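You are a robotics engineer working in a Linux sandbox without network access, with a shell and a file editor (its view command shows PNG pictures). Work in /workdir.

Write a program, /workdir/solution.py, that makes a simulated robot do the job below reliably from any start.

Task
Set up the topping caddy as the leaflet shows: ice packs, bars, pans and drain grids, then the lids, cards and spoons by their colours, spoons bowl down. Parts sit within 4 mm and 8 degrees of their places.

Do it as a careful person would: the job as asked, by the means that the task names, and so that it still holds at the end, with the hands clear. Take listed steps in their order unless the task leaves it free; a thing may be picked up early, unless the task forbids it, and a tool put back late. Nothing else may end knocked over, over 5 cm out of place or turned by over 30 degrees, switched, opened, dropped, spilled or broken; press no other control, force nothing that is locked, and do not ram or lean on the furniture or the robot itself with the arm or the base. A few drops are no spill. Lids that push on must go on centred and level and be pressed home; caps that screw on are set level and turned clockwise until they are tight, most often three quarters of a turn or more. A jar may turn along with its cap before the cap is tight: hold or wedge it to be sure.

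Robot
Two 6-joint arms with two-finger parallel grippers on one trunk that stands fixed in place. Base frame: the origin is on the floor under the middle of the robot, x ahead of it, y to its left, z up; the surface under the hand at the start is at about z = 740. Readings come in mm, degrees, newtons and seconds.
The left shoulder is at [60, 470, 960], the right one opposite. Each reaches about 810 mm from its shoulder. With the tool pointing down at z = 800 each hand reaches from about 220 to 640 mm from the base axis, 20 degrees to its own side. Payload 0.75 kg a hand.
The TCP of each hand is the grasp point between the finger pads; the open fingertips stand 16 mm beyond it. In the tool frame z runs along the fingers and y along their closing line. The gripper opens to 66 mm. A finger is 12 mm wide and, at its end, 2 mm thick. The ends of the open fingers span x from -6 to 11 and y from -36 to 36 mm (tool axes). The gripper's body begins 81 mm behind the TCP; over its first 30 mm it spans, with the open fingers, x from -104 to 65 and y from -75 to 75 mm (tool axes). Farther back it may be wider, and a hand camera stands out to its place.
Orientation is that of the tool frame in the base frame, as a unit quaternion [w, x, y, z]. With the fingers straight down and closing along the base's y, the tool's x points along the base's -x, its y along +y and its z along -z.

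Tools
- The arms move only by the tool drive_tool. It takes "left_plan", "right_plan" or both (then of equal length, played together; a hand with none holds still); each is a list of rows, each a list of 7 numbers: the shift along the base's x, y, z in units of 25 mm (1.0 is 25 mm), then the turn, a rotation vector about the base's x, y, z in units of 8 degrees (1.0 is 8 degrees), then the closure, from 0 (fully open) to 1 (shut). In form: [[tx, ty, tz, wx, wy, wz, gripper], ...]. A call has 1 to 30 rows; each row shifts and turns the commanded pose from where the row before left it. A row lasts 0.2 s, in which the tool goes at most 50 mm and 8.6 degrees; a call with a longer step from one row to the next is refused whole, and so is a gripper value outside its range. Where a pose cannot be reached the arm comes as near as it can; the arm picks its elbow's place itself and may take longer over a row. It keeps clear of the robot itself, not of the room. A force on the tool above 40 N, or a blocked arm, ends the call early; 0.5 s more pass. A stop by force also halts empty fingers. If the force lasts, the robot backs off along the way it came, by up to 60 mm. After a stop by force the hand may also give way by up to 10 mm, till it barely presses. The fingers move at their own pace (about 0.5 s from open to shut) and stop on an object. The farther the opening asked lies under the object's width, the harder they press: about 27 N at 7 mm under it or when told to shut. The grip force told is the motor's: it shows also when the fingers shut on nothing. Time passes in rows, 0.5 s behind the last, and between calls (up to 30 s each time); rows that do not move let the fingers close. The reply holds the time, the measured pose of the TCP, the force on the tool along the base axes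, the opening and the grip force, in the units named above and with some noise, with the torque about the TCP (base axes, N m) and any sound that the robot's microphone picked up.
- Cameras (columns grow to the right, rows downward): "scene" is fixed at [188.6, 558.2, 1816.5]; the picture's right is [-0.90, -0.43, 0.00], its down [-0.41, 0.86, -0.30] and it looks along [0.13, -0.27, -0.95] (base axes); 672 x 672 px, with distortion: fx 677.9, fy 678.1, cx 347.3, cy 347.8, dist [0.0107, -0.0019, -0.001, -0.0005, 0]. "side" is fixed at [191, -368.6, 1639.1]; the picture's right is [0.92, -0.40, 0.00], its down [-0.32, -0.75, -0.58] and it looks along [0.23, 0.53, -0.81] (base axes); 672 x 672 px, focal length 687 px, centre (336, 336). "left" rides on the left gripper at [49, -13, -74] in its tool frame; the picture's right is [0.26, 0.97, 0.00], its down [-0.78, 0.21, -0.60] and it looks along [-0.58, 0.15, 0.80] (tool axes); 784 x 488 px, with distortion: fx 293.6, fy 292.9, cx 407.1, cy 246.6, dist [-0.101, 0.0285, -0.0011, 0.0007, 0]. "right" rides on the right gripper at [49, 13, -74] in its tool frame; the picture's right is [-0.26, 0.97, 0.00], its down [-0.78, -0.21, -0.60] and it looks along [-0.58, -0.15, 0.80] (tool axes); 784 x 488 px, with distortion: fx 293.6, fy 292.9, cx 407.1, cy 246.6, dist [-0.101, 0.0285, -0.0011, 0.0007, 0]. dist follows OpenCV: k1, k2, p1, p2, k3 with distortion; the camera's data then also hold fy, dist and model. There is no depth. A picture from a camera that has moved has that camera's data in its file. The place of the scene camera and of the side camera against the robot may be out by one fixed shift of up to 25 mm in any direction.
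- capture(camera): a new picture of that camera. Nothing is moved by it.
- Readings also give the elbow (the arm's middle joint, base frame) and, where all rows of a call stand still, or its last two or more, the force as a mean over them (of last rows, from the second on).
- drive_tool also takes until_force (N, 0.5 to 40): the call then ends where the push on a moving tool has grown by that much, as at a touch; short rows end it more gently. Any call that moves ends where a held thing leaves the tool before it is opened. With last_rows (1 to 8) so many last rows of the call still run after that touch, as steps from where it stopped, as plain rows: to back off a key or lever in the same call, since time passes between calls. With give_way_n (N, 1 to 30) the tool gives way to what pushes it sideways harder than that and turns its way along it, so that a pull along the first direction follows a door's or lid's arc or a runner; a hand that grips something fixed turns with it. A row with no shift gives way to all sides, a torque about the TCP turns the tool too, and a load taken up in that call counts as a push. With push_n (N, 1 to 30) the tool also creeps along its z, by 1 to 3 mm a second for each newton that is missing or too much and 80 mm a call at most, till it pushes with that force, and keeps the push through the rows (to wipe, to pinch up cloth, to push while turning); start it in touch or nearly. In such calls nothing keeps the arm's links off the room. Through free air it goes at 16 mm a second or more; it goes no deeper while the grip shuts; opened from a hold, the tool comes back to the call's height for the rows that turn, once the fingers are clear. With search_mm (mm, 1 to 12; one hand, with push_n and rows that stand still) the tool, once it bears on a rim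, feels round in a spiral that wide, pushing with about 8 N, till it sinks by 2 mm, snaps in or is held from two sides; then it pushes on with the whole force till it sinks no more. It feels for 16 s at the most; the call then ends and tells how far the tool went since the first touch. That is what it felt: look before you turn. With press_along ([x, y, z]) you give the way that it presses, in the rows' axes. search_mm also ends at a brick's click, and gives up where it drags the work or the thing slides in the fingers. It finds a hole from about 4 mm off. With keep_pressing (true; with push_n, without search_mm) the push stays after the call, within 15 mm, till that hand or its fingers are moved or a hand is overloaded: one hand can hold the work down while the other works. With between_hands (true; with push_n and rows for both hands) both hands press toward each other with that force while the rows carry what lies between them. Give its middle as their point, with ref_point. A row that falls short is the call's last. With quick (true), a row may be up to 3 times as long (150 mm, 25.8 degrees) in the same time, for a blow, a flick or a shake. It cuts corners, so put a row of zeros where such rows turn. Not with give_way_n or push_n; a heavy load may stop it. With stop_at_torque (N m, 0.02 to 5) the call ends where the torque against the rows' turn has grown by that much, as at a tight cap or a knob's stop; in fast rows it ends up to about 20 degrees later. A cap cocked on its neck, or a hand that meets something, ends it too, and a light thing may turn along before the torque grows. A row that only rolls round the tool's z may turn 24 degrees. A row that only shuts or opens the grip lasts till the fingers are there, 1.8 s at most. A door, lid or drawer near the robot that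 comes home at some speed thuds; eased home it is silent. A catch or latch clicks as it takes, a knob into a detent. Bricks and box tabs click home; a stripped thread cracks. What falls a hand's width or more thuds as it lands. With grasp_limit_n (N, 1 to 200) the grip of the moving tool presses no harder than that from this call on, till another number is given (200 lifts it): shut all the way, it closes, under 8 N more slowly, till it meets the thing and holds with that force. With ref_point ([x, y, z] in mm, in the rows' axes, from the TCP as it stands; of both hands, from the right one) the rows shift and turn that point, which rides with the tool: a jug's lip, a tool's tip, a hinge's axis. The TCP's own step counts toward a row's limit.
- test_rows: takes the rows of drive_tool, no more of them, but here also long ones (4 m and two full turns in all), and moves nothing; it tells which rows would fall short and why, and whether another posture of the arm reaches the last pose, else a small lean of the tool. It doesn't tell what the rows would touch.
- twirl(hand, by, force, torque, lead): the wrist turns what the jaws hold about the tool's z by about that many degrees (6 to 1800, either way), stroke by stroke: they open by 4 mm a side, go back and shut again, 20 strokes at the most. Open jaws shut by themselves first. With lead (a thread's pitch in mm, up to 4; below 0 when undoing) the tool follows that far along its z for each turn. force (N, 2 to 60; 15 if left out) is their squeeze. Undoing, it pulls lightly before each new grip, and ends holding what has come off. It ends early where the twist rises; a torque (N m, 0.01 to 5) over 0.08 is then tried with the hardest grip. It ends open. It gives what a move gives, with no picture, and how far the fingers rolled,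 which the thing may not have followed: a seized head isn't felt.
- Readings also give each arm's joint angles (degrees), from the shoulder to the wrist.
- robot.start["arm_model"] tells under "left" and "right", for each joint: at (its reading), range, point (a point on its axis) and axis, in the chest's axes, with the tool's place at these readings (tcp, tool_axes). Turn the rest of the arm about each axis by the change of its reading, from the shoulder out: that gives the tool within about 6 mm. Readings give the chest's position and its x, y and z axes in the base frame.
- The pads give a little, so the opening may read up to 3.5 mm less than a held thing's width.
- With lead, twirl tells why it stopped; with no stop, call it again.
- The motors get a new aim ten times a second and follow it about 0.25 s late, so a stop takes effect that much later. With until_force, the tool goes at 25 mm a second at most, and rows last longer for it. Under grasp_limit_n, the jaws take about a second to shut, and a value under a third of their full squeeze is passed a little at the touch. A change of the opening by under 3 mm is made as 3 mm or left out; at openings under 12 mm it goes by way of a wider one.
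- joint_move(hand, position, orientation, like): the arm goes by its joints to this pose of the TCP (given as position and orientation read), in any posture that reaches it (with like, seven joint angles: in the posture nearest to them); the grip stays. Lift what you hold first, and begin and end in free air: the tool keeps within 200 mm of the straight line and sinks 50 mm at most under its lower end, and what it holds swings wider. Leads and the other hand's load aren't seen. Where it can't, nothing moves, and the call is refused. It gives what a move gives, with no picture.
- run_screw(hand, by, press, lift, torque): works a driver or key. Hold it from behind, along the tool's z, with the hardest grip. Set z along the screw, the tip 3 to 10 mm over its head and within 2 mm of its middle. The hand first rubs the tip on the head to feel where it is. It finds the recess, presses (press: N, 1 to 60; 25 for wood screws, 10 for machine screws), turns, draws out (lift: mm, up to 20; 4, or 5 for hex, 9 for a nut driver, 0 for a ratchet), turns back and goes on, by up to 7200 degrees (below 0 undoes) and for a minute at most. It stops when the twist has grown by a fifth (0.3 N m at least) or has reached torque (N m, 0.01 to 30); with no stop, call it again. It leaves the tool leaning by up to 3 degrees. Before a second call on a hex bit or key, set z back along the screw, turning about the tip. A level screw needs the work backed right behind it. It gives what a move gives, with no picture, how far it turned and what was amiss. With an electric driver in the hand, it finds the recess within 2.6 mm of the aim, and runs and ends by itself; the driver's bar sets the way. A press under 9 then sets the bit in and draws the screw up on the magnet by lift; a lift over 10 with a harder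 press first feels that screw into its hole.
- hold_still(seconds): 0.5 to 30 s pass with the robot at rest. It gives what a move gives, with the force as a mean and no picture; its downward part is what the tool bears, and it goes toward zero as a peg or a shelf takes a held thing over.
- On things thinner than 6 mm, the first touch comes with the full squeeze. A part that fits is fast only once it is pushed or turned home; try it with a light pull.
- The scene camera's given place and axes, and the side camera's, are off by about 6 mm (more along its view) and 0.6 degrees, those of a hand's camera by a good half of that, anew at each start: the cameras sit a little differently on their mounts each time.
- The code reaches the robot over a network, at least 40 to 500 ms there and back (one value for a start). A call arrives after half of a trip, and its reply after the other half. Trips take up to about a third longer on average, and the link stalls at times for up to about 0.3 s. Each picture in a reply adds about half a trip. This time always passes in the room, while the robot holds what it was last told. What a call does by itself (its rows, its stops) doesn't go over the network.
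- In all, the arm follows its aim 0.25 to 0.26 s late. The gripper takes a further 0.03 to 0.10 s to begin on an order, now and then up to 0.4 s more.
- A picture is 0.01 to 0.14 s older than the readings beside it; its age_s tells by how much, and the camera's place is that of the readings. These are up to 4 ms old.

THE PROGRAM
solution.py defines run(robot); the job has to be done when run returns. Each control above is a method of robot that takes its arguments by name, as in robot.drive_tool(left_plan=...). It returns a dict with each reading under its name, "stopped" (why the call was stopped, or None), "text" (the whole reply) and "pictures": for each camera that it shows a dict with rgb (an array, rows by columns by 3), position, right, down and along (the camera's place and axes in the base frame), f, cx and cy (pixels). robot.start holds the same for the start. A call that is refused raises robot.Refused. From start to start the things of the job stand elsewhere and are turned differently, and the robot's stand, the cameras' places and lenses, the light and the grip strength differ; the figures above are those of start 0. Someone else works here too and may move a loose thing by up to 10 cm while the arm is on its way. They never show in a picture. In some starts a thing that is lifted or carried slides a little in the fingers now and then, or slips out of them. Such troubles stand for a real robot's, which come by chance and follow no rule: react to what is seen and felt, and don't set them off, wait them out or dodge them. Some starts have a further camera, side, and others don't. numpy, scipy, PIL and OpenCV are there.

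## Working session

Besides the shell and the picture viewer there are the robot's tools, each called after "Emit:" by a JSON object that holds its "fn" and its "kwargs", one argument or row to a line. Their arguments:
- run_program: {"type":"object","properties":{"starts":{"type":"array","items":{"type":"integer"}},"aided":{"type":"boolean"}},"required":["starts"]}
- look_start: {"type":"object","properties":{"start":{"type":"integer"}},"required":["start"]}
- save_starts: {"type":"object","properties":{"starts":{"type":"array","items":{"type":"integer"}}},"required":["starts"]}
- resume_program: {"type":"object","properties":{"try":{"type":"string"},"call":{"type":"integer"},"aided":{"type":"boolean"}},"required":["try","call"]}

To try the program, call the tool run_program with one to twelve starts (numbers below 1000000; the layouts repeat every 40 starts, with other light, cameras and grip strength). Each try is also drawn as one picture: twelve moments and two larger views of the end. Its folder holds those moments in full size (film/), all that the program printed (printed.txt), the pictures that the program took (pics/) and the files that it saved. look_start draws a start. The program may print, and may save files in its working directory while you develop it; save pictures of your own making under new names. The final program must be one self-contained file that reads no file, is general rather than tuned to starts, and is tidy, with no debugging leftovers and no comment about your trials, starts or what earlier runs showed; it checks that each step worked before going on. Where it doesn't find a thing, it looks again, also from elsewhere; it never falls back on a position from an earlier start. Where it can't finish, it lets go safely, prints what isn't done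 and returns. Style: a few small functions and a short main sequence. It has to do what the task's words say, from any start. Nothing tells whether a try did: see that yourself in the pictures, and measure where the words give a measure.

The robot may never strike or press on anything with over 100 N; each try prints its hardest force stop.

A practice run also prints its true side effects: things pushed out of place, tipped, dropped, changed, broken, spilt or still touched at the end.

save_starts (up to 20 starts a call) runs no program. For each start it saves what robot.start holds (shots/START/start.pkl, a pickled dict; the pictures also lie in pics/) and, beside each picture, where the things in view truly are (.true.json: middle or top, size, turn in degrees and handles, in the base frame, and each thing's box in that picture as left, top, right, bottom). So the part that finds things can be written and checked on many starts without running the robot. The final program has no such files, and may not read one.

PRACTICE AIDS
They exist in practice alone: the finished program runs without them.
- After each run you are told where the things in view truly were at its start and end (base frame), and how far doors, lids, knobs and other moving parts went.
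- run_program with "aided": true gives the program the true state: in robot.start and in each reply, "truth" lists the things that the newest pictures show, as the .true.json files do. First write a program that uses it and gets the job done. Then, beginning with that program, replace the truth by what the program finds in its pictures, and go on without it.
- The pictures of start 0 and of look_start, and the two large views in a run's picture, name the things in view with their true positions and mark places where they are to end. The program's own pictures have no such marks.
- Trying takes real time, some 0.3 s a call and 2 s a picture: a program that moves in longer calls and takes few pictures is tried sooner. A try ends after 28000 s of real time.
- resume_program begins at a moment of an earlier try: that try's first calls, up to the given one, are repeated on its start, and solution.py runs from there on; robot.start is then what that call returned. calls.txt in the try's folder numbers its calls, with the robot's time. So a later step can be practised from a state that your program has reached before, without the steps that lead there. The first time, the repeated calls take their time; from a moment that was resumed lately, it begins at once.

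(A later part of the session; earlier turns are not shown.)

```bash
cd /workdir; ls -la . src dev; cat src/a_geometry.py src/b_shapes.py
```

```text
.:
total 76
drwxr-xr-x  9 agent agent  4096 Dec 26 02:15 .
drwxr-xr-x 22 root  root   4096 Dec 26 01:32 ..
drwxr-xr-x  2 agent agent  4096 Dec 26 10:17 dev
drwxr-xr-x  2 agent agent  4096 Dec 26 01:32 pics
drwxr-xr-x 16 agent agent  4096 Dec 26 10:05 runs
drwxr-xr-x 42 agent agent  4096 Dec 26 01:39 shots
-rw-r--r--  1 agent agent 34775 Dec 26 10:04 solution.py
drwxr-xr-x  2 agent agent  4096 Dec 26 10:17 src
drwxr-xr-x  3 agent agent  4096 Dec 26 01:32 start0
drwxr-xr-x  2 agent agent  4096 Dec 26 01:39 v

dev:
total 284
drwxr-xr-x 2 agent agent  4096 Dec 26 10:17 .
drwxr-xr-x 9 agent agent  4096 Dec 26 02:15 ..
-rw-r--r-- 1 agent agent   238 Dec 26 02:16 build.py
-rw-r--r-- 1 agent agent  2930 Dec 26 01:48 cad.pkl
-rw-r--r-- 1 agent agent  3281 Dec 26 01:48 cad2.pkl
-rw-r--r-- 1 agent agent  3281 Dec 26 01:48 cad3.pkl
-rw-r--r-- 1 agent agent  1285 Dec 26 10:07 cal1.py
-rw-r--r-- 1 agent agent  1689 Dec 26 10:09 cal2.py
-rw-r--r-- 1 agent agent  3280 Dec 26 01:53 common.py
-rw-r--r-- 1 agent agent   988 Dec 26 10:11 d8.py
-rw-r--r-- 1 agent agent  1569 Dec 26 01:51 exp_head.py
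-rw-r--r-- 1 agent agent   457 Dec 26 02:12 fing.pkl
-rw-r--r-- 1 agent agent  1188 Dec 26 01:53 kin.py
-rw-r--r-- 1 agent agent  1145 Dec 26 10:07 lib.py
-rw-r--r-- 1 agent agent  3347 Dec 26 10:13 m2.py
-rw-r--r-- 1 agent agent  1797 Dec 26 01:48 m_caddy.py
-rw-r--r-- 1 agent agent  1000 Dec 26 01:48 m_caddy2.py
-rw-r--r-- 1 agent agent  1020 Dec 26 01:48 m_caddy3.py
-rw-r--r-- 1 agent agent  2553 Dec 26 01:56 m_fing.py
-rw-r--r-- 1 agent agent  2133 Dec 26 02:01 m_pan.py
-rw-r--r-- 1 agent agent  2888 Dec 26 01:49 m_parts.py
-rw-r--r-- 1 agent agent  1853 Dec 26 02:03 m_spoon.py
-rw-r--r-- 1 agent agent  5962 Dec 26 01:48 meas.py
-rw-r--r-- 1 agent agent  2308 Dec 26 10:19 o1.txt
-rw-r--r-- 1 agent agent  2311 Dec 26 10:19 o2.txt
-rw-r--r-- 1 agent agent 17481 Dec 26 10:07 obs0.pkl
-rw-r--r-- 1 agent agent 16713 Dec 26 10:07 obs13.pkl
-rw-r--r-- 1 agent agent 17481 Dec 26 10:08 obs19.pkl
-rw-r--r-- 1 agent agent 17480 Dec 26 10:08 obs21.pkl
-rw-r--r-- 1 agent agent 17481 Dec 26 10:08 obs3.pkl
-rw-r--r-- 1 agent agent 17481 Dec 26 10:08 obs31.pkl
-rw-r--r-- 1 agent agent 17481 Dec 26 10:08 obs4.pkl
-rw-r--r-- 1 agent agent 18254 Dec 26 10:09 obs7.pkl
-rw-r--r-- 1 agent agent  2601 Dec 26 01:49 parts.pkl
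-rw-r--r-- 1 agent agent  1603 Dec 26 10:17 t.py
-rw-r--r-- 1 agent agent  1434 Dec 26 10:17 worlds.py
-rw-r--r-- 1 agent agent  2610 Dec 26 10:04 x_data.py
-rw-r--r-- 1 agent agent  1367 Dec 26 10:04 x_guard.py

src:
total 68
drwxr-xr-x 2 agent agent  4096 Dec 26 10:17 .
drwxr-xr-x 9 agent agent  4096 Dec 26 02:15 ..
-rw-r--r-- 1 agent agent  1849 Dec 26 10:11 a_geometry.py
-rw-r--r-- 1 agent agent  9237 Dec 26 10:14 b_shapes.py
-rw-r--r-- 1 agent agent 14584 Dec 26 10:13 c_vision.py
-rw-r--r-- 1 agent agent 10592 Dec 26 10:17 d_arm.py
-rw-r--r-- 1 agent agent  6049 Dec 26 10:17 e_table.py
-rw-r--r-- 1 agent agent  7288 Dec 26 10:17 f_plan.py
"""Sets up the topping caddy: ice packs, bars, pans, drain grids, lids, cards and spoons.

Lengths are in mm and angles in degrees. A pose is a 4 x 4 matrix, in the base frame unless
its name says otherwise. Everything is found by fitting its shape to hand-camera pictures.
"""
import itertools
from dataclasses import dataclass, field

import cv2
import numpy as np

TABLE = 740.0
TRAY_FLOOR = TABLE + 4
UP = np.array([0.0, 0.0, 1.0])


# ---------------------------------------------------------------- poses

def rotation(vector):
    return cv2.Rodrigues(np.radians(np.asarray(vector, float)))[0]


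def pose(at=(0, 0, 0), turn=(0, 0, 0)):
    """The pose at a point, turned by a rotation vector or a rotation matrix."""
    matrix = np.eye(4)
    matrix[:3, :3] = turn if np.ndim(turn) == 2 else rotation(turn)
    matrix[:3, 3] = at
    return matrix


def turned(x=0.0, y=0.0, z=0.0):
    return pose(turn=(x, y, z))


def raised(place, height):
    return pose((0, 0, height)) @ place


def invert(place):
    return pose(-place[:3, :3].T @ place[:3, 3], place[:3, :3].T)


def carry(place, points):
    return np.asarray(points, float) @ place[:3, :3].T + place[:3, 3]


def from_twist(vector):
    return pose(vector[:3], vector[3:])


def to_twist(place):
    return np.r_[place[:3, 3], np.degrees(cv2.Rodrigues(place[:3, :3].copy())[0].ravel())]


def offset(origin, place):
    """Shift and turn of a pose, in the axes of another."""
    return to_twist(invert(origin) @ place)


def yaw_of(place):
    return np.degrees(np.arctan2(place[1, 0], place[0, 0]))


def tilt_of(place):
    return np.degrees(np.arccos(np.clip(place[2, 2], -1, 1)))


def squared_up(axes):
    u, _, v = np.linalg.svd(np.array(axes, float).T)
    return u @ v


def unit(vectors):
    return vectors / (np.linalg.norm(vectors, axis=-1, keepdims=True) + 1e-12)


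# ---------------------------------------------------------------- shapes

def box(x, y, z):
    """A box from three spans; a single number spans that far to both sides of zero."""
    return np.array([(-s, s) if np.isscalar(s) else sorted(s) for s in (x, y, z)], float).T


def corners(block):
    return np.array(list(itertools.product(*block.T)))


def line(start, end, step=3.0):
    """Samples of a straight edge: rows of point and direction."""
    start, end = np.array(start, float), np.array(end, float)
    count = max(1, round(np.linalg.norm(end - start) / step))
    points = start + (np.arange(count)[:, None] + 0.5) / count * (end - start)
    return np.hstack([points, np.tile(unit(end - start), (count, 1))])


def rounded(x, y, z, radius, facets=5):
    """The corner points of a level rectangle with round corners."""
    points = []
    for quarter, (sx, sy) in enumerate([(1, 1), (-1, 1), (-1, -1), (1, -1)]):
        for angle in np.radians(90 * quarter + np.linspace(0, 90, facets)):
            points.append((sx * (x - radius) + radius * np.cos(angle),
                           sy * (y - radius) + radius * np.sin(angle), z))
    return np.array(points)


def ring(x, y, z, radius=0.0, step=3.0):
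    points = rounded(x, y, z, radius, 4 if radius else 1)
    return np.vstack([line(a, b, step) for a, b in zip(points, np.roll(points, -1, 0))])


def walls(outer, inner, z, at=(0, 0)):
    """The four boxes between two rectangles, each given by its half sizes."""
    sides = [box((s * inner[0], s * outer[0]), outer[1], z) for s in (-1, 1)]
    sides += [box(outer[0], (s * inner[1], s * outer[1]), z) for s in (-1, 1)]
    return [side + (*at, 0) for side in sides]


def creases(blocks, step):
    """Samples of the edges that the union of some boxes really has."""
    blocks, samples = np.array(blocks), []
    for block in blocks:
        for a, b in itertools.combinations(corners(block), 2):
            if np.count_nonzero(a - b) != 1 or np.linalg.norm(a - b) < 5:
                continue
            edge = line(a, b, step)
            u, v = 0.2 * np.eye(3)[a == b]
            around = edge[:, None, None, :3] + np.array([u + v, u - v, v - u, -u - v])[:, None]
            filled = ((around > blocks[:, 0]) & (around < blocks[:, 1])).all(3).any(2).sum(1)
            samples.append(edge[filled % 2 == 1])
    return np.vstack(samples)


@dataclass(eq=False)
class Shape:
    """A kind of thing as it lies flat: z up, y along it, the origin under its middle."""
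    name: str
    blocks: list                # boxes that fill it roughly
    edges: np.ndarray = None    # grey things are known by their edges,
    hulls: list = None          # coloured things by the outline of their convex pieces
    marks: np.ndarray = None    # the level edges, or the points in and around it, to search for
    turns: tuple = (0, 180)     # the turns about z that leave it the same

    def __post_init__(self):
        self.blocks = np.array(self.blocks)
        self.bounds = np.array([self.blocks[:, 0].min(0), self.blocks[:, 1].max(0)])


def in_and_around(inside, around):
    return np.vstack([np.c_[inside, np.full(len(inside), 1 / len(inside))],
                      np.c_[around, np.full(len(around), -1 / len(around))]])


LANES = {"yellow": -76.0, "green": 0.0, "red": 76.0}    # along the caddy, as on the leaflet


def caddy_shape():
    blocks = [box(122, (-108, 94), (0, 10)), *walls((122, 67.7), (108.2, 53.6), (0, 58))]
    for side in (-1, 1):
        blocks += [box((side * 108.2, side * 122), 67.7, (58, 70)),
                   box(122, (side * 63.6, side * 67.7), (58, 70))]
        blocks += [box(x, (side * 53.6, side * 67.7), (58, 70))
                   for x in ((-122, -44.8), (-31.2, 31.2), (44.8, 122))]
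        blocks += [box(1.9, 43.5, (10, 12.7)) + (side * x, 0, 0) for x in (20.8, 79.6)]
    for x in LANES.values():
        blocks += walls((17.5, 10.5), (13.5, 6.5), (10, 70), (x, 74.1))
        blocks += walls((29, 7.5), (26.2, 2.5), (10, 26), (x, -96.1))
    edges = creases(blocks, 7)
    return Shape("caddy", blocks, edges, marks=edges[edges[:, 2] > 69.9], turns=(0,))


def tray_shape():
    blocks = [box(140, 165, (0, 4)), *walls((140, 165), (134, 159), (0, 12))]
    return Shape("tray", blocks, ring(140, 165, 10, 15, 8), marks=ring(140, 165, 10, 15, 16))


def rails_shape():
    """The strips in a tray that the spoons and bars lie on."""
    blocks = [box((20, 130), (y - 2.5, y + 2.5), (4, 10)) for y in (37.5, 107.5)]
    blocks += [box((62, 128), (y - 2.5, y + 2.5), (4, 10)) for y in (-45.5, -125.5)]
    return Shape("rails", blocks, creases(blocks, 4))


def smooth_box(block, radius, corner):
    """The corner points of a box with rounded edges."""
    (x, y, z), middle = (block[1] - block[0]) / 2, block.mean(0)
    levels = [(radius * (1 - np.cos(a)), z - radius * (1 - np.sin(a))) for a in np.radians([0, 30, 60, 90])]
    return middle + np.vstack([rounded(x - inset, y - inset, side * height, corner - inset)
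                               for inset, height in levels for side in (-1, 1)])


def ice_shape():
    blocks = [box(25, 47.5, (0, 20))]
    marks = in_and_around(ring(21, 43, 14, 0, 12)[:, :3], ring(33, 55, 14, 0, 14)[:, :3])
    return Shape("ice pack", blocks, hulls=[smooth_box(blocks[0], 4, 5.5)], marks=marks)


def bar_shape():
    blocks = [box(6, 62.5, (0, 12))]
    return Shape("bar", blocks, creases(blocks, 3), marks=ring(6, 62.5, 12, 0, 4))


def pan_shape():
    blocks = [box(29.5, 51, (0, 3)), *walls((29.5, 51), (27, 48.5), (0, 39)),
              *walls((35, 57.5), (27, 48.5), (36, 39)), *walls((35, 57.5), (32.3, 54.8), (36, 50))]
    edges = [ring(35, 57.5, 50, 9), ring(32.3, 54.8, 50, 6.5), ring(27, 48.5, 39, 7),
             ring(35, 57.5, 36, 9)]
    return Shape("pan", blocks, np.vstack(edges), marks=np.vstack(edges[:3])[::3])


def grid_shape():
    blocks = [box(24.5, 46, (0, 9)), box(12, 2.5, (9, 29))]
    slots = np.vstack([line((-20, y + side, 9), (20, y + side, 9), 5)
                       for y in 8.6 * np.arange(-4.5, 5) for side in (-1.25, 1.25)])
    plate, tab = ring(24.5, 46, 9), creases(blocks[1:], 3)
    return Shape("drain grid", blocks, np.vstack([plate, slots, tab[tab[:, 2] > 10]]),
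                 marks=np.vstack([plate[::2], slots[::3]]))


def lid_shape():
    blocks = [box(31, 53.5, (0, 8)), box(35, 57.5, (8, 11)), box(6, 20, (11, 29))]
    hulls = [np.vstack([rounded(35, 57.5, z, 7.5) for z in (8, 11)]),
             np.vstack([rounded(31, 53.5, z, 6) for z in (0, 8)]), corners(blocks[2])]
    marks = in_and_around(ring(30, 52, 10, 0, 14)[:, :3], ring(41, 63, 10, 0, 16)[:, :3])
    return Shape("lid", blocks, hulls=hulls, marks=marks)


def card_shape():
    blocks = [box(25, 1.5, (0, 40))]
    inside = [(x, 0, z) for x in np.linspace(-22, 22, 7) for z in (19, 37)]
    around = [(x, 0, z) for x in (-31, 31) for z in (19, 37)] + [(x, 0, 52) for x in (-16, 0, 16)]
    around += [(x, 0, -14) for x in (-16, 0, 16)]
    return Shape("card", blocks, hulls=[corners(blocks[0])], marks=in_and_around(inside, around))


def spoon_shape():
    """The bowl lies at -y with its hollow up."""
    blocks = [box(6, (-30, 62.5), (2.5, 7.5)), box(12, (-62.5, -28), (0.5, 8.5))]
    bowl = [(11.9 * size * np.cos(a), 17.4 * size * np.sin(a) - 45.1, z)
            for a in np.radians(np.arange(0, 360, 15)) for size, z in ((1, 8.3), (0.95, 4.5), (0.55, 0.5))]
    inside = [(0, y, 6) for y in range(-20, 60, 9)] + [(x, -46, 8) for x in (-8, -8, 8, 8)]
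    around = [(x, y, 6) for x in (-12, 12) for y in range(-15, 60, 14)] + [(0, 69, 6), (0, -69, 6)]
    return Shape("spoon", blocks, hulls=[smooth_box(blocks[0], 1.5, 1.6), np.array(bowl)],
                 marks=in_and_around(inside, around), turns=(0,))


CADDY, TRAY, RAILS = caddy_shape(), tray_shape(), rails_shape()
ICE, BAR, PAN, GRID = ice_shape(), bar_shape(), pan_shape(), grid_shape()
LID, CARD, SPOON = lid_shape(), card_shape(), spoon_shape()
HOLDER = Shape("card holder", [box(20, (side * 2, side * 7.5), (0, 14)) for side in (-1, 1)])


@dataclass(eq=False)
class Thing:
    shape: Shape
    colour: str = None
    place: np.ndarray = None


# One finger in tool axes, with y counted from its pad.
TIP = 16.0
FINGER_EDGES = [((7.5, 0, 16), (-2.3, 0, 16)), ((-2.3, 0, 16), (-25.8, 6.4, -52)),
                ((7.25, 2.2, 16), (19.2, 26.6, -42)), ((7.5, 0, 16), (18.7, 6.2, -42)),
                ((1.85, 1.6, -4), (-18.2, 7.2, -56)), ((1.85, 1.6, -4), (9.8, 6.25, -45))]
FINGER_PIECES = [
    np.array([(7.5, 0, 16), (-2.3, 0, 16), (7.3, 2.2, 16), (-2.3, 2.2, 16), (18.7, 6.2, -42),
              (19.2, 26.6, -42), (-25.8, 6.4, -52), (-25.8, 30, -52)]),
    np.array([(14 + 13.2 * np.cos(a), y, 13.2 * np.sin(a) - 53)
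              for a in np.radians(np.arange(0, 360, 30)) for y in (7, 29)]),
    np.array([(x, y, z) for x, z in ((-28, -52), (18, -52), (22, -81), (-28, -81)) for y in (6.5, 30)])]


def both_fingers(points, gap):
    return [(np.asarray(points) + (0, gap / 2, 0)) * (1, side, 1) for side in (-1, 1)]


def fingers_shape(gap):
    edges = [line(*ends, 2) for edge in FINGER_EDGES for ends in both_fingers(edge, gap)]
    return Shape("fingers", [box(1, 1, (-100, -99))], np.vstack(edges))
```

```bash
cd /workdir; cat src/c_vision.py src/d_arm.py
```

```text
# ---------------------------------------------------------------- pictures

CHANNELS = {"red": [0], "green": [1], "blue": [2], "yellow": [0, 1]}
RANDOM = np.random.default_rng(0)


def camera_pose(data):
    return pose(data["position"], squared_up([data["right"], data["down"], data["along"]]))


def tint(rgb, colour):
    """How strongly each pixel has a colour, whatever its brightness."""
    high = rgb[..., CHANNELS[colour]].min(-1)
    low = np.delete(rgb, CHANNELS[colour], -1).max(-1)
    return (high - low) / (high + low + 20) - (0.1 if colour == "yellow" else 0)


def slopes(image):
    return [cv2.Sobel(image, -1, *order, scale=1 / 8) for order in ((1, 0), (0, 1))]


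def edge_tensor(rgb):
    """Products xx, xy and yy of the brightness slopes, relative to the local brightness."""
    light = cv2.GaussianBlur(rgb, (0, 0), 4) + 30
    x, y = (slope / light for slope in slopes(cv2.GaussianBlur(rgb, (0, 0), 0.8)))
    return np.dstack([(x * x).mean(2), (x * y).mean(2), (y * y).mean(2)])


def sample(image, pixels, how=cv2.INTER_LINEAR):
    return cv2.remap(image, pixels.astype(np.float32), None, how, borderMode=cv2.BORDER_REPLICATE)


class View:
    """A picture, the pose of its camera and the pixels that the fingers leave clear."""

    def __init__(self, data, place, fingers=()):
        self.data, self.place = data, place
        self.rgb = data["rgb"][..., :3].astype(np.float32)
        self.clear = np.zeros(self.rgb.shape[:2], np.uint8)
        self.clear[3:-3, 3:-3] = 1
        self.layers = {}
        if len(fingers):
            self.clear &= ~self.covered(fingers)

    def seen_from(self, place):
        """The same picture, with its camera's pose given in another frame."""
        view = object.__new__(View)
        view.__dict__.update(self.__dict__, place=place)
        return view

    def covered(self, pieces):
        """The pixels behind convex pieces that are given in the camera's axes."""
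        mask = np.zeros_like(self.clear)
        for piece in pieces:
            pairs = np.array(list(itertools.combinations(piece, 2)))
            share = np.linspace(0, 1, 12)[:, None, None]
            points = (pairs[:, 0] * share + pairs[:, 1] * (1 - share)).reshape(-1, 3)
            points = points[points[:, 2] > 3]
            hull = cv2.convexHull((points[:, :2] / points[:, 2:]).astype(np.float32))[:, 0]
            rim = np.vstack([np.linspace(a, b, 20) for a, b in zip(hull, np.roll(hull, -1, 0))])
            cv2.fillPoly(mask, [self.project(np.c_[rim, np.ones(len(rim))]).astype(np.int32)], 1)
        return cv2.dilate(mask, np.ones((9, 9), np.uint8))

    def project(self, points):
        """Pixels of points that are given in the camera's axes."""
        depth = np.maximum(points[..., 2], 1e-3)
        x, y = points[..., 0] / depth, points[..., 1] / depth
        k1, k2, p1, p2, k3 = self.data.get("dist", np.zeros(5))
        r = np.minimum(x * x + y * y, 3.5)
        scale = 1 + r * (k1 + r * (k2 + r * k3))
        u = x * scale + 2 * p1 * x * y + p2 * (r + 2 * x * x)
        v = y * scale + 2 * p2 * x * y + p1 * (r + 2 * y * y)
        u, v = self.data["f"] * u, self.data.get("fy", self.data["f"]) * v
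        return np.clip(np.stack([u + self.data["cx"], v + self.data["cy"]], -1), -9000, 9000)

    def pixels(self, points):
        return self.project(carry(invert(self.place), points))

    def shows(self, pixels):
        height, width = self.clear.shape
        spot = np.clip(np.rint(pixels), 0, (width - 1, height - 1)).astype(int)
        return self.clear[spot[..., 1], spot[..., 0]] > 0

    def layer(self, colour):
        """The slopes of a colour, or without one the edge tensor, and their noise level."""
        if colour not in self.layers:
            if colour:
                layer = np.dstack(slopes(cv2.GaussianBlur(tint(self.rgb, colour), (0, 0), 0.9)))
                self.layers[colour] = layer, 0.015
            else:
                layer = edge_tensor(self.rgb)
                noise = np.sqrt(np.median((layer[..., 0] + layer[..., 2])[self.clear > 0]))
                self.layers[colour] = layer, 1.6 * noise + 0.002
        return self.layers[colour]

    def edges_near(self, pixels, normals, reach, colour):
        """Where edges cross the normals through some pixels: their distances and weights."""
        layer, noise = self.layer(colour)
        steps = np.arange(-reach - 1, reach + 1.1, 1.0 if reach > 8 else 0.5)
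        x, y = normals[:, :1], normals[:, 1:]
        track = pixels[:, None] + steps[:, None] * normals[:, None]
        aside = 1.5 * np.hstack([-y, x])[:, None]
        values = sum(sample(layer, track + k * aside, cv2.INTER_CUBIC) for k in (-1, 0, 1)) / 3
        if colour:
            across = -(values[..., 0] * x + values[..., 1] * y)
            whole = np.hypot(values[..., 0], values[..., 1])
        else:
            across = values[..., 0] * x * x + 2 * values[..., 1] * x * y + values[..., 2] * y * y
            across, whole = np.sqrt(abs(across)), np.sqrt(abs(values[..., 0] + values[..., 2]))
        before, here, after = across[:, :-2], across[:, 1:-1], across[:, 2:]
        peak = (here > before) & (here >= after) & (here > noise) & (here > 0.9 * whole[:, 1:-1])
        weight = peak * self.shows(track[:, 1:-1]) * here / (abs(here) + 2 * noise)
        nudge = 0.5 * (before - after) / np.minimum(before - 2 * here + after, -1e-9)
        where = steps[1:-1] + np.clip(nudge, -0.5, 0.5) * (steps[1] - steps[0])
        best = np.argsort(-weight, 1)[:, :2 + int(reach // 5)]
        return np.take_along_axis(where, best, 1), np.take_along_axis(weight, best, 1)


# ---------------------------------------------------------------- fitting a shape to pictures

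def hidden(points, eye, blocks, margin):
    """Whether boxes, grown by a margin, stand between points and the eye."""
    rays = (eye - points)[:, None] + 1e-9
    a = (blocks[:, 0] - margin - points[:, None]) / rays
    b = (blocks[:, 1] + margin - points[:, None]) / rays
    enter, leave = np.minimum(a, b).max(2), np.maximum(a, b).min(2)
    return ((enter < leave) & (leave > 1e-3) & (enter < 1)).any(1)


def outline(hulls, in_camera):
    """Samples of the outline of convex pieces, running clockwise in the picture."""
    def flat(points):
        points = carry(in_camera, points)
        return points[:, :2] / np.maximum(points[:, 2:], 1)

    rims = [hull[cv2.convexHull(flat(hull).astype(np.float32), returnPoints=False)[:, 0]]
            for hull in hulls]
    samples = []
    for rim in rims:
        ends = np.roll(rim, -1, 0)
        run = np.r_[0, np.cumsum(np.linalg.norm(flat(ends) - flat(rim), axis=1))]
        spots = np.linspace(0, run[-1], int(np.clip(run[-1] * 80, 40, 160)), endpoint=False)
        side = np.searchsorted(run, spots, "right") - 1
        share = (spots - run[side]) / (run[side + 1] - run[side])
        edge = np.hstack([rim[side] + share[:, None] * (ends - rim)[side], unit(ends - rim)[side]])
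        for other in (flat(other) for other in rims if other is not rim):
            along, to = np.roll(other, -1, 0) - other, flat(edge[:, :3])[:, None] - other
            edge = edge[(along[:, 0] * to[..., 1] < along[:, 1] * to[..., 0]).any(1)]
        samples.append(edge)
    return np.vstack(samples)


def visible_edges(shape, place, view, others):
    """The points of a shape's edges that a view should show, with their pixels and normals."""
    eye = view.place[:3, 3]
    if shape.hulls:
        edges = outline(shape.hulls, invert(view.place) @ place)
    else:
        edges = shape.edges
        edges = edges[~hidden(edges[:, :3], carry(invert(place), eye), shape.blocks, -0.4)]
    points = carry(place, edges[:, :3])
    pixels = view.pixels(points)
    along = view.pixels(carry(place, edges[:, :3] + 0.1 * edges[:, 3:])) - pixels
    keep = view.shows(pixels) & (carry(invert(view.place), points)[:, 2] > 20)
    keep &= np.linalg.norm(along, axis=1) > (0 if shape.hulls else 0.03)
    for other in others:
        back = invert(other.place)
        local, local_eye = carry(back, points), carry(back, eye)
        near = np.flatnonzero(keep & hidden(local, local_eye, other.shape.bounds[None], 1))
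        keep[near] = ~hidden(local[near], local_eye, other.shape.blocks, 0.5)
    along = unit(along[keep])
    return points[keep], pixels[keep], np.c_[along[:, 1], -along[:, 0]]


def edge_gains(view, points, pixels, normals, frame):
    """How far each edge point moves along its normal as the shape shifts and turns in a frame."""
    pull = np.stack([((view.pixels(points + 0.05 * axis) - pixels) * normals).sum(1) / 0.05
                     for axis in frame[:3, :3].T], 1)
    return np.hstack([pull, np.radians(np.cross(carry(invert(frame), points), pull))])


@dataclass
class Fit:
    place: np.ndarray
    support: float = 0.0            # the share of the expected edges that the pictures show
    count: int = 0                  # how many edge points were expected
    certainty: np.ndarray = None    # the pose's information matrix, from the pictures alone


def settle(twists, gains, where, weight, spread, blurs):
    """Draws each of many pose guesses onto the edges near it; gives the best and its certainty."""
    pairs = (gains[:, :, None] * gains[:, None]).reshape(-1, 36)
    for blur in blurs:
        miss = where - (twists @ gains.T)[..., None]
        near = weight / (1 + (miss / blur) ** 2) ** 2
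        total = near.sum(2) + 1e-9
        trust = total / (total + 0.3) / (2 * max(blur, 1) ** 2)
        goal = (near * where).sum(2) / total
        certainty = (trust @ pairs).reshape(-1, 6, 6)
        twists = np.linalg.solve(certainty + np.diag(spread ** -2), ((trust * goal) @ gains)[..., None])[..., 0]
    best = np.argmax(near.max(2).sum(1) - 0.01 * len(gains) * ((twists / spread) ** 2).sum(1))
    return twists[best], certainty[best]


def fit(thing, views, guess, spread, others=(), frame=None):
    """Fits a thing to views. Its guessed pose may be off by spread, along and about a frame."""
    frame = guess if frame is None else frame
    spread, twist = np.array(spread, float), np.zeros(6)
    result = Fit(guess)
    for share, tries in ((1.0, 120), (0.35, 40), (0.05, 1), (0.0, 1)):
        seen = [(view, *visible_edges(thing.shape, result.place, view, others)) for view in views]
        seen = [entry for entry in seen if len(entry[1])]
        if sum(len(entry[1]) for entry in seen) < 12:
            return Fit(guess)
        gains = np.vstack([edge_gains(*entry, frame) for entry in seen])
        blur = share * np.percentile(np.linalg.norm(gains * spread, axis=1), 80)
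        reach = np.clip(np.ceil(2.5 * blur), 4, 45)
        where, weight = map(np.vstack, zip(*(view.edges_near(pixels, normals, reach, thing.colour)
                                             for view, _, pixels, normals in seen)))
        some = slice(None, None, 1 + len(gains) // 300 if tries > 1 else 1)
        twists = twist + share * spread * RANDOM.normal(size=(tries, 6)) * (np.arange(tries) > 0)[:, None]
        blurs = np.geomspace(np.clip(blur / 2, 1.2, 6), 1, 7)
        twist, certainty = settle(twists, gains[some], (where + (gains @ twist)[:, None])[some],
                                  weight[some], spread, blurs)
        found = ((abs(where) < 1.3) & (weight > 0)).any(1)
        result = Fit(frame @ from_twist(twist) @ invert(frame) @ guess, found.mean(), len(found), certainty)
    return result


# ---------------------------------------------------------------- searching the table

CELL = 2


def level_grid(area, height, step):
    (x0, x1), (y0, y1) = area
    x, y = np.meshgrid(np.arange(x0, x1, step), np.arange(y0, y1, step))
    return np.dstack([x, y, np.full(x.shape, height)])


def top_view(views, area, height, colour):
    """What the views show on a level plane: a colour's share, or edges as doubled directions."""
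    total = count = 0
    for view in views:
        points = level_grid(area, height, CELL if colour else CELL / 2)
        pixels = view.pixels(points)
        rays = view.place[:3, 3] - points
        weight = view.shows(pixels) * (rays[..., 2] / np.linalg.norm(rays, axis=2)) ** 4
        if colour:
            value = np.clip(tint(sample(view.rgb, pixels), colour) / 0.1 - 0.8, 0, 1)[..., None]
        else:
            xx, xy, yy = cv2.split(cv2.blur(edge_tensor(sample(view.rgb, pixels)), (3, 3)))
            value = np.dstack([xx - yy, 2 * xy]) / (xx + yy + (2.5 * view.layer(None)[1]) ** 2)[..., None]
        total, count = total + value * weight[..., None], count + weight
    result = (total / (count[..., None] + 0.02)).astype(np.float32)
    return result if colour else result[::2, ::2]


def search(thing, views, area, ground, most):
    """The likeliest poses of a thing that lies flat in an area of the table."""
    marks, margin = thing.shape.marks, int(np.linalg.norm(thing.shape.marks[:, :2], axis=1).max() / CELL) + 2
    wide = np.array(area) + np.array([-margin, margin]) * CELL
    levels = {z: top_view(views, wide, ground + z, thing.colour) for z in np.unique(marks[:, 2])}
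    rows, columns = np.array(next(iter(levels.values())).shape[:2]) - 2 * margin
    best, best_yaw = np.full((rows, columns), -1, np.float32), np.zeros((rows, columns))
    for yaw in np.arange(0, 360 / len(thing.shape.turns), min(6, 110 / margin)):
        spots = margin + np.rint(carry(turned(z=yaw), marks[:, :3])[:, :2] / CELL).astype(int)
        score, layers = np.zeros((rows, columns), np.float32), {}
        for (column, row), mark in zip(spots, marks):
            key = mark[2], round(mark[3], 3) if thing.colour else round(np.degrees(np.arctan2(mark[4], mark[3])) % 180)
            if key not in layers:
                if thing.colour:
                    layers[key] = levels[key[0]][..., 0] * key[1]
                else:
                    double = np.radians(2 * (key[1] + yaw))
                    layer = levels[key[0]] @ -np.float32([np.cos(double), np.sin(double)])
                    layers[key] = cv2.dilate(layer, np.ones((2, 2), np.uint8)) / len(marks)
            score += layers[key][row:row + rows, column:column + columns]
        best_yaw[score > best], best = yaw, np.maximum(best, score)
    peaks = np.argwhere((best == cv2.dilate(best, np.ones((9, 9), np.uint8))) & (best > 0.1))
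    peaks = sorted(map(tuple, peaks), key=lambda peak: -best[peak])[:most]
    return [(best[row, column], pose((area[0][0] + CELL * column, area[1][0] + CELL * row, ground),
                                     (0, 0, best_yaw[row, column]))) for row, column in peaks]


# ---------------------------------------------------------------- the arms

UPPER_ARM, FOREARM, HAND, SHOULDER_BEND = 305.94, 300.0, 200.0, 11.31
LOWEST, HIGHEST = np.array([-100, -60, 22, -150, 14, -172]), np.array([100, 69, 150, 150, 122, 172])
FULL_GAP = 66.0
DOWN = turned(y=180)


class Trouble(Exception):
    """A step did not go as it should."""


def reading_pose(reply, side):
    w, *axis = reply[side + "_orientation"]
    angle = np.degrees(2 * np.arctan2(np.linalg.norm(axis), w))
    return pose(reply[side + "_position"], angle * unit(np.array(axis)))


def strain(joints):
    """How awkward postures are: endless beyond the joints' limits."""
    spare = np.minimum(joints - LOWEST, HIGHEST - joints)
    cost = 3 * np.exp(-spare / (5, 2, 5, 20, 8, 6)).sum(-1) + (joints[..., 5] / 200) ** 2
    return np.where((spare > 0).all(-1), cost, np.inf)


def backed(tool, distance):
    return tool @ pose((0, 0, -distance))


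class Arm:
    """One arm with its gripper and camera. Joints are as read; poses are the true ones."""

    def __init__(self, robot, side):
        self.robot, self.side = robot, side
        model, chest = robot.start["arm_model"][side], np.round(robot.start["chest position"])
        self.shoulder = chest + model["point"][1]
        self.error = np.zeros(6)        # true joint angles less the readings
        self.flange = pose()            # where the fingers truly sit on the wrist
        self.aim = pose(chest + model["tcp"], squared_up(model["tool_axes"]))    # the robot's command
        self.nominal_mount = invert(self.aim) @ camera_pose(robot.start["pictures"][side])
        self.mount = self.nominal_mount
        self.push = np.zeros(6)         # which way each joint was last driven
        self.opening = FULL_GAP
        self.held = None                # the thing in the fingers, placed in tool axes
        self.read(robot.start)
        self.sag = -self.lead(self.joints, 0)

    def read(self, reply):
        self.joints = self.inverse(reading_pose(reply, self.side))
        self.gap = reply[self.side + "_finger_gap"]

    def forward(self, joints):
        heading = rotation((0, 0, joints[0]))
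        upper = heading @ rotation((0, joints[1] + SHOULDER_BEND, 0))
        fore = heading @ rotation((0, joints[1] + joints[2], 0))
        tool = fore @ rotation((0, 0, joints[3])) @ rotation((0, joints[4], 0)) @ rotation((0, 0, joints[5]))
        return pose(self.shoulder + UPPER_ARM * upper[:, 2] + FOREARM * fore[:, 2] + HAND * tool[:, 2], tool)

    def inverse(self, places):
        x, y, z = np.moveaxis(places[..., :3, 3] - HAND * places[..., :3, 2] - self.shoulder, -1, 0)
        span = np.sqrt(x * x + y * y + z * z)
        heading, slope = np.arctan2(y, x), np.arctan2(np.hypot(x, y), z)
        upper, fore = (np.arccos(np.clip((a * a + span * span - b * b) / (2 * a * span), -1, 1))
                       for a, b in ((UPPER_ARM, FOREARM), (FOREARM, UPPER_ARM)))
        side = np.stack([-np.sin(heading), np.cos(heading), 0 * heading], -1)
        along = np.sin(slope + fore)[..., None] * np.cross(side, UP) + np.cos(slope + fore)[..., None] * UP
        rest = np.stack([np.cross(side, along), side, along], -2) @ places[..., :3, :3]
        angles = [heading, slope - upper, upper + fore, np.arctan2(rest[..., 1, 2], rest[..., 0, 2]),
                  np.arccos(np.clip(rest[..., 2, 2], -1, 1)), np.arctan2(rest[..., 2, 1], -rest[..., 2, 0])]
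        return np.degrees(np.stack(angles, -1)) + (0, -SHOULDER_BEND, SHOULDER_BEND, 0, 0, 0)

    def tool(self, joints=None):
        return self.forward((self.joints if joints is None else joints) + self.error) @ self.flange

    def joints_for(self, tools):
        return self.inverse(tools @ invert(self.flange)) - self.error

    def nearest_joints(self, tool):
        """Joints for a pose; one that is too far away is drawn in toward the shoulder."""
        inward = unit((self.shoulder - tool[:3, 3]) * (1, 1, 0))
        joints = self.joints_for(np.array([pose(inward * step) @ tool for step in np.arange(0, 120, 0.5)]))
        within = (joints[:, 2] > LOWEST[2] - 2) & (joints[:, 1] < HIGHEST[1] + 0.5)
        return np.clip(joints[np.argmax(within)], LOWEST - 2, HIGHEST + 2)

    def over(self, heading, radius, height, lean=0.0):
        """A pose that points down, placed by its bearing and distance from the shoulder."""
        return pose((*self.shoulder[:2], TABLE + height), (0, 0, heading)) @ pose((radius, 0, 0), (0, 180 - lean, 0))

    def look(self):
        data = self.robot.capture(camera=self.side)["pictures"][self.side]
        self.joints = self.inverse(camera_pose(data) @ invert(self.nominal_mount))
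        fingers = [carry(invert(self.mount), finger)
                   for piece in FINGER_PIECES for finger in both_fingers(piece, self.gap)]
        return View(data, self.tool() @ self.mount, fingers)

    @staticmethod
    def lead(joints, push):
        """How far a command must run ahead of the joints, against their weight and friction."""
        upper, fore = np.sin(np.radians([joints[1] + SHOULDER_BEND, joints[1] + joints[2]]))
        weight = np.array([0, -0.8 * upper - 0.4 * fore, -0.6 * fore, 0, 0, 0])
        return weight + push * np.array([0.15, 0.4 + 0.45 * upper, 0.33, 0.17, 0.17, 0.17])

    def drive(self, aims, openings):
        """Sends the command through some poses, one row each."""
        rows = []
        for aim, opening in zip(aims, openings):
            step = np.r_[aim[:3, 3] - self.aim[:3, 3], to_twist(aim @ invert(self.aim))[3:]]
            parts = int(max(np.linalg.norm(step[:3]) / 49, np.linalg.norm(step[3:]) / 8.4)) + 1
            rows += [[*map(float, step / parts / (25, 25, 25, 8, 8, 8)), float(1 - opening / FULL_GAP)]] * parts
            self.aim, self.opening = aim, opening
        for first in range(0, len(rows), 30):
            reply = self.robot.drive_tool(**{self.side + "_plan": rows[first:first + 30]})
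            self.read(reply)
            if reply["stopped"]:
                self.push = np.zeros(6)
                self.aim = self.forward(self.joints + self.sag + self.lead(self.joints, 0))
                raise Trouble(f"the {self.side} arm was stopped: {reply['stopped']}")

    def grip(self, opening):
        self.drive([self.aim] * 3, [opening] * 3)

    def follow(self, path, speed=35, first=None, then=None, free=True):
        """Moves along joint angles at some mm a row, with the fingers set first or afterwards.

        In free air, what the joints fall short by is learned for the next move.
        """
        path = np.vstack([self.joints, path])
        tools = [self.forward(joints) for joints in path]
        steps = np.array([offset(a, b) for a, b in zip(tools, tools[1:])]).reshape(-1, 2, 3)
        run = np.r_[0, np.cumsum((np.linalg.norm(steps, axis=2) / (speed, 7.5)).max(1) + 1e-6)]
        pace = np.r_[0.3, 0.7, np.ones(int(run[-1])), 0.7, 0.3] if run[-1] > 0.5 else np.array([0.6, 0.4])
        rows = np.stack([np.interp(np.cumsum(pace) / pace.sum() * run[-1], run, column) for column in path.T], 1)
        aims, last = [self.aim] * (2 if first is not None else 0), self.joints
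        for joints in rows:
            moved = abs(joints - last) > 0.03
            self.push, last = np.where(moved, np.sign(joints - last), self.push), np.where(moved, joints, last)
            aims.append(self.forward(joints + self.sag + self.lead(joints, self.push)))
        openings = [self.opening if first is None else first] * (len(aims) + 1) + [then] * (2 if then else 0)
        self.drive(aims + aims[-1:] * 3, openings)
        if free:
            self.sag = self.sag + np.clip(path[-1] - self.joints, -1.5, 1.5)

    def line_to(self, tool, start=None):
        """Joints along the straight way to a pose."""
        start = self.tool() if start is None else start
        way = offset(start, tool)
        shares = np.linspace(0, 1, 2 + int(np.linalg.norm(way[:3]) / 8))[1:]
        return np.array([self.nearest_joints(start @ from_twist(share * way)) for share in shares])

    def slide(self, tool, speed=18, **options):
        self.follow(self.line_to(tool), speed, **options)

    def miss(self, tool, points):
        """How far points that ride on the tool are from where a pose puts them: sideways, and up."""
        misses = carry(self.tool(), points) - carry(tool, points)
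        return np.linalg.norm(misses[:, :2], axis=1).max(), misses[:, 2].mean()

    def settle(self, tool, points, within):
        """Goes to a pose and corrects until the points are within some mm of it."""
        for _ in range(5):
            self.slide(tool)
            aside, above = self.miss(tool, points)
            if aside < within and abs(above) < 2 * within:
                break


# ---------------------------------------------------------------- calibration

LIKELY_ERRORS = np.array([1.5, 0.6, 0.6, 4, 2, 4, 0.8, 0.8, 0.8, 0.3, 0.3, 0.3])


def find_mount(arm):
    """Finds where the hand's camera sits from how it sees the fingers."""
    view = View(arm.look().data, arm.nominal_mount)
    found = fit(Thing(fingers_shape(arm.gap)), [view], pose(), (3, 3, 3, 0.4, 0.4, 0.4), frame=view.place)
    if found.support > 0.55:
        arm.mount = invert(found.place) @ arm.nominal_mount
    return found.support > 0.55


def solve_errors(arms, sightings, caddy):
    """Sets the arms' joint errors and the caddy's place so that all sightings of it agree."""
    floor = np.diag([0.2, 0.2, 0.3, 0.05, 0.05, 0.04]) ** 2
    weights = [np.linalg.cholesky(np.linalg.inv(3 * np.linalg.inv(certainty) + floor)).T
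               for *_, certainty in sightings]

    def misfit(values):
        caddy.place = pose((*values[:2], TABLE), (0, 0, values[2]))
        for arm, own in zip(arms, values[3:].reshape(-1, 12) * LIKELY_ERRORS):
            arm.error, arm.flange = own[:6], from_twist(own[6:])
        return np.concatenate([weight @ offset(arm.tool(joints) @ arm.mount @ in_camera, caddy.place)
                               for weight, (arm, joints, in_camera, _) in zip(weights, sightings)] + [values[3:]])

    values = np.r_[caddy.place[:2, 3], yaw_of(caddy.place), np.zeros(12 * len(arms))]
    for _ in range(6):
        now = misfit(values)
        gains = np.stack([misfit(values + 0.01 * step) - now for step in np.eye(len(values))], 1) / 0.01
        trust = np.ones(len(now)) if _ < 2 else 1 / np.sqrt(1 + (now / 3) ** 2)
        values -= np.linalg.lstsq(gains * trust[:, None], now * trust, rcond=None)[0]
    return np.sqrt((misfit(values)[:6 * len(sightings)].reshape(-1, 6) ** 2).mean(1))
```

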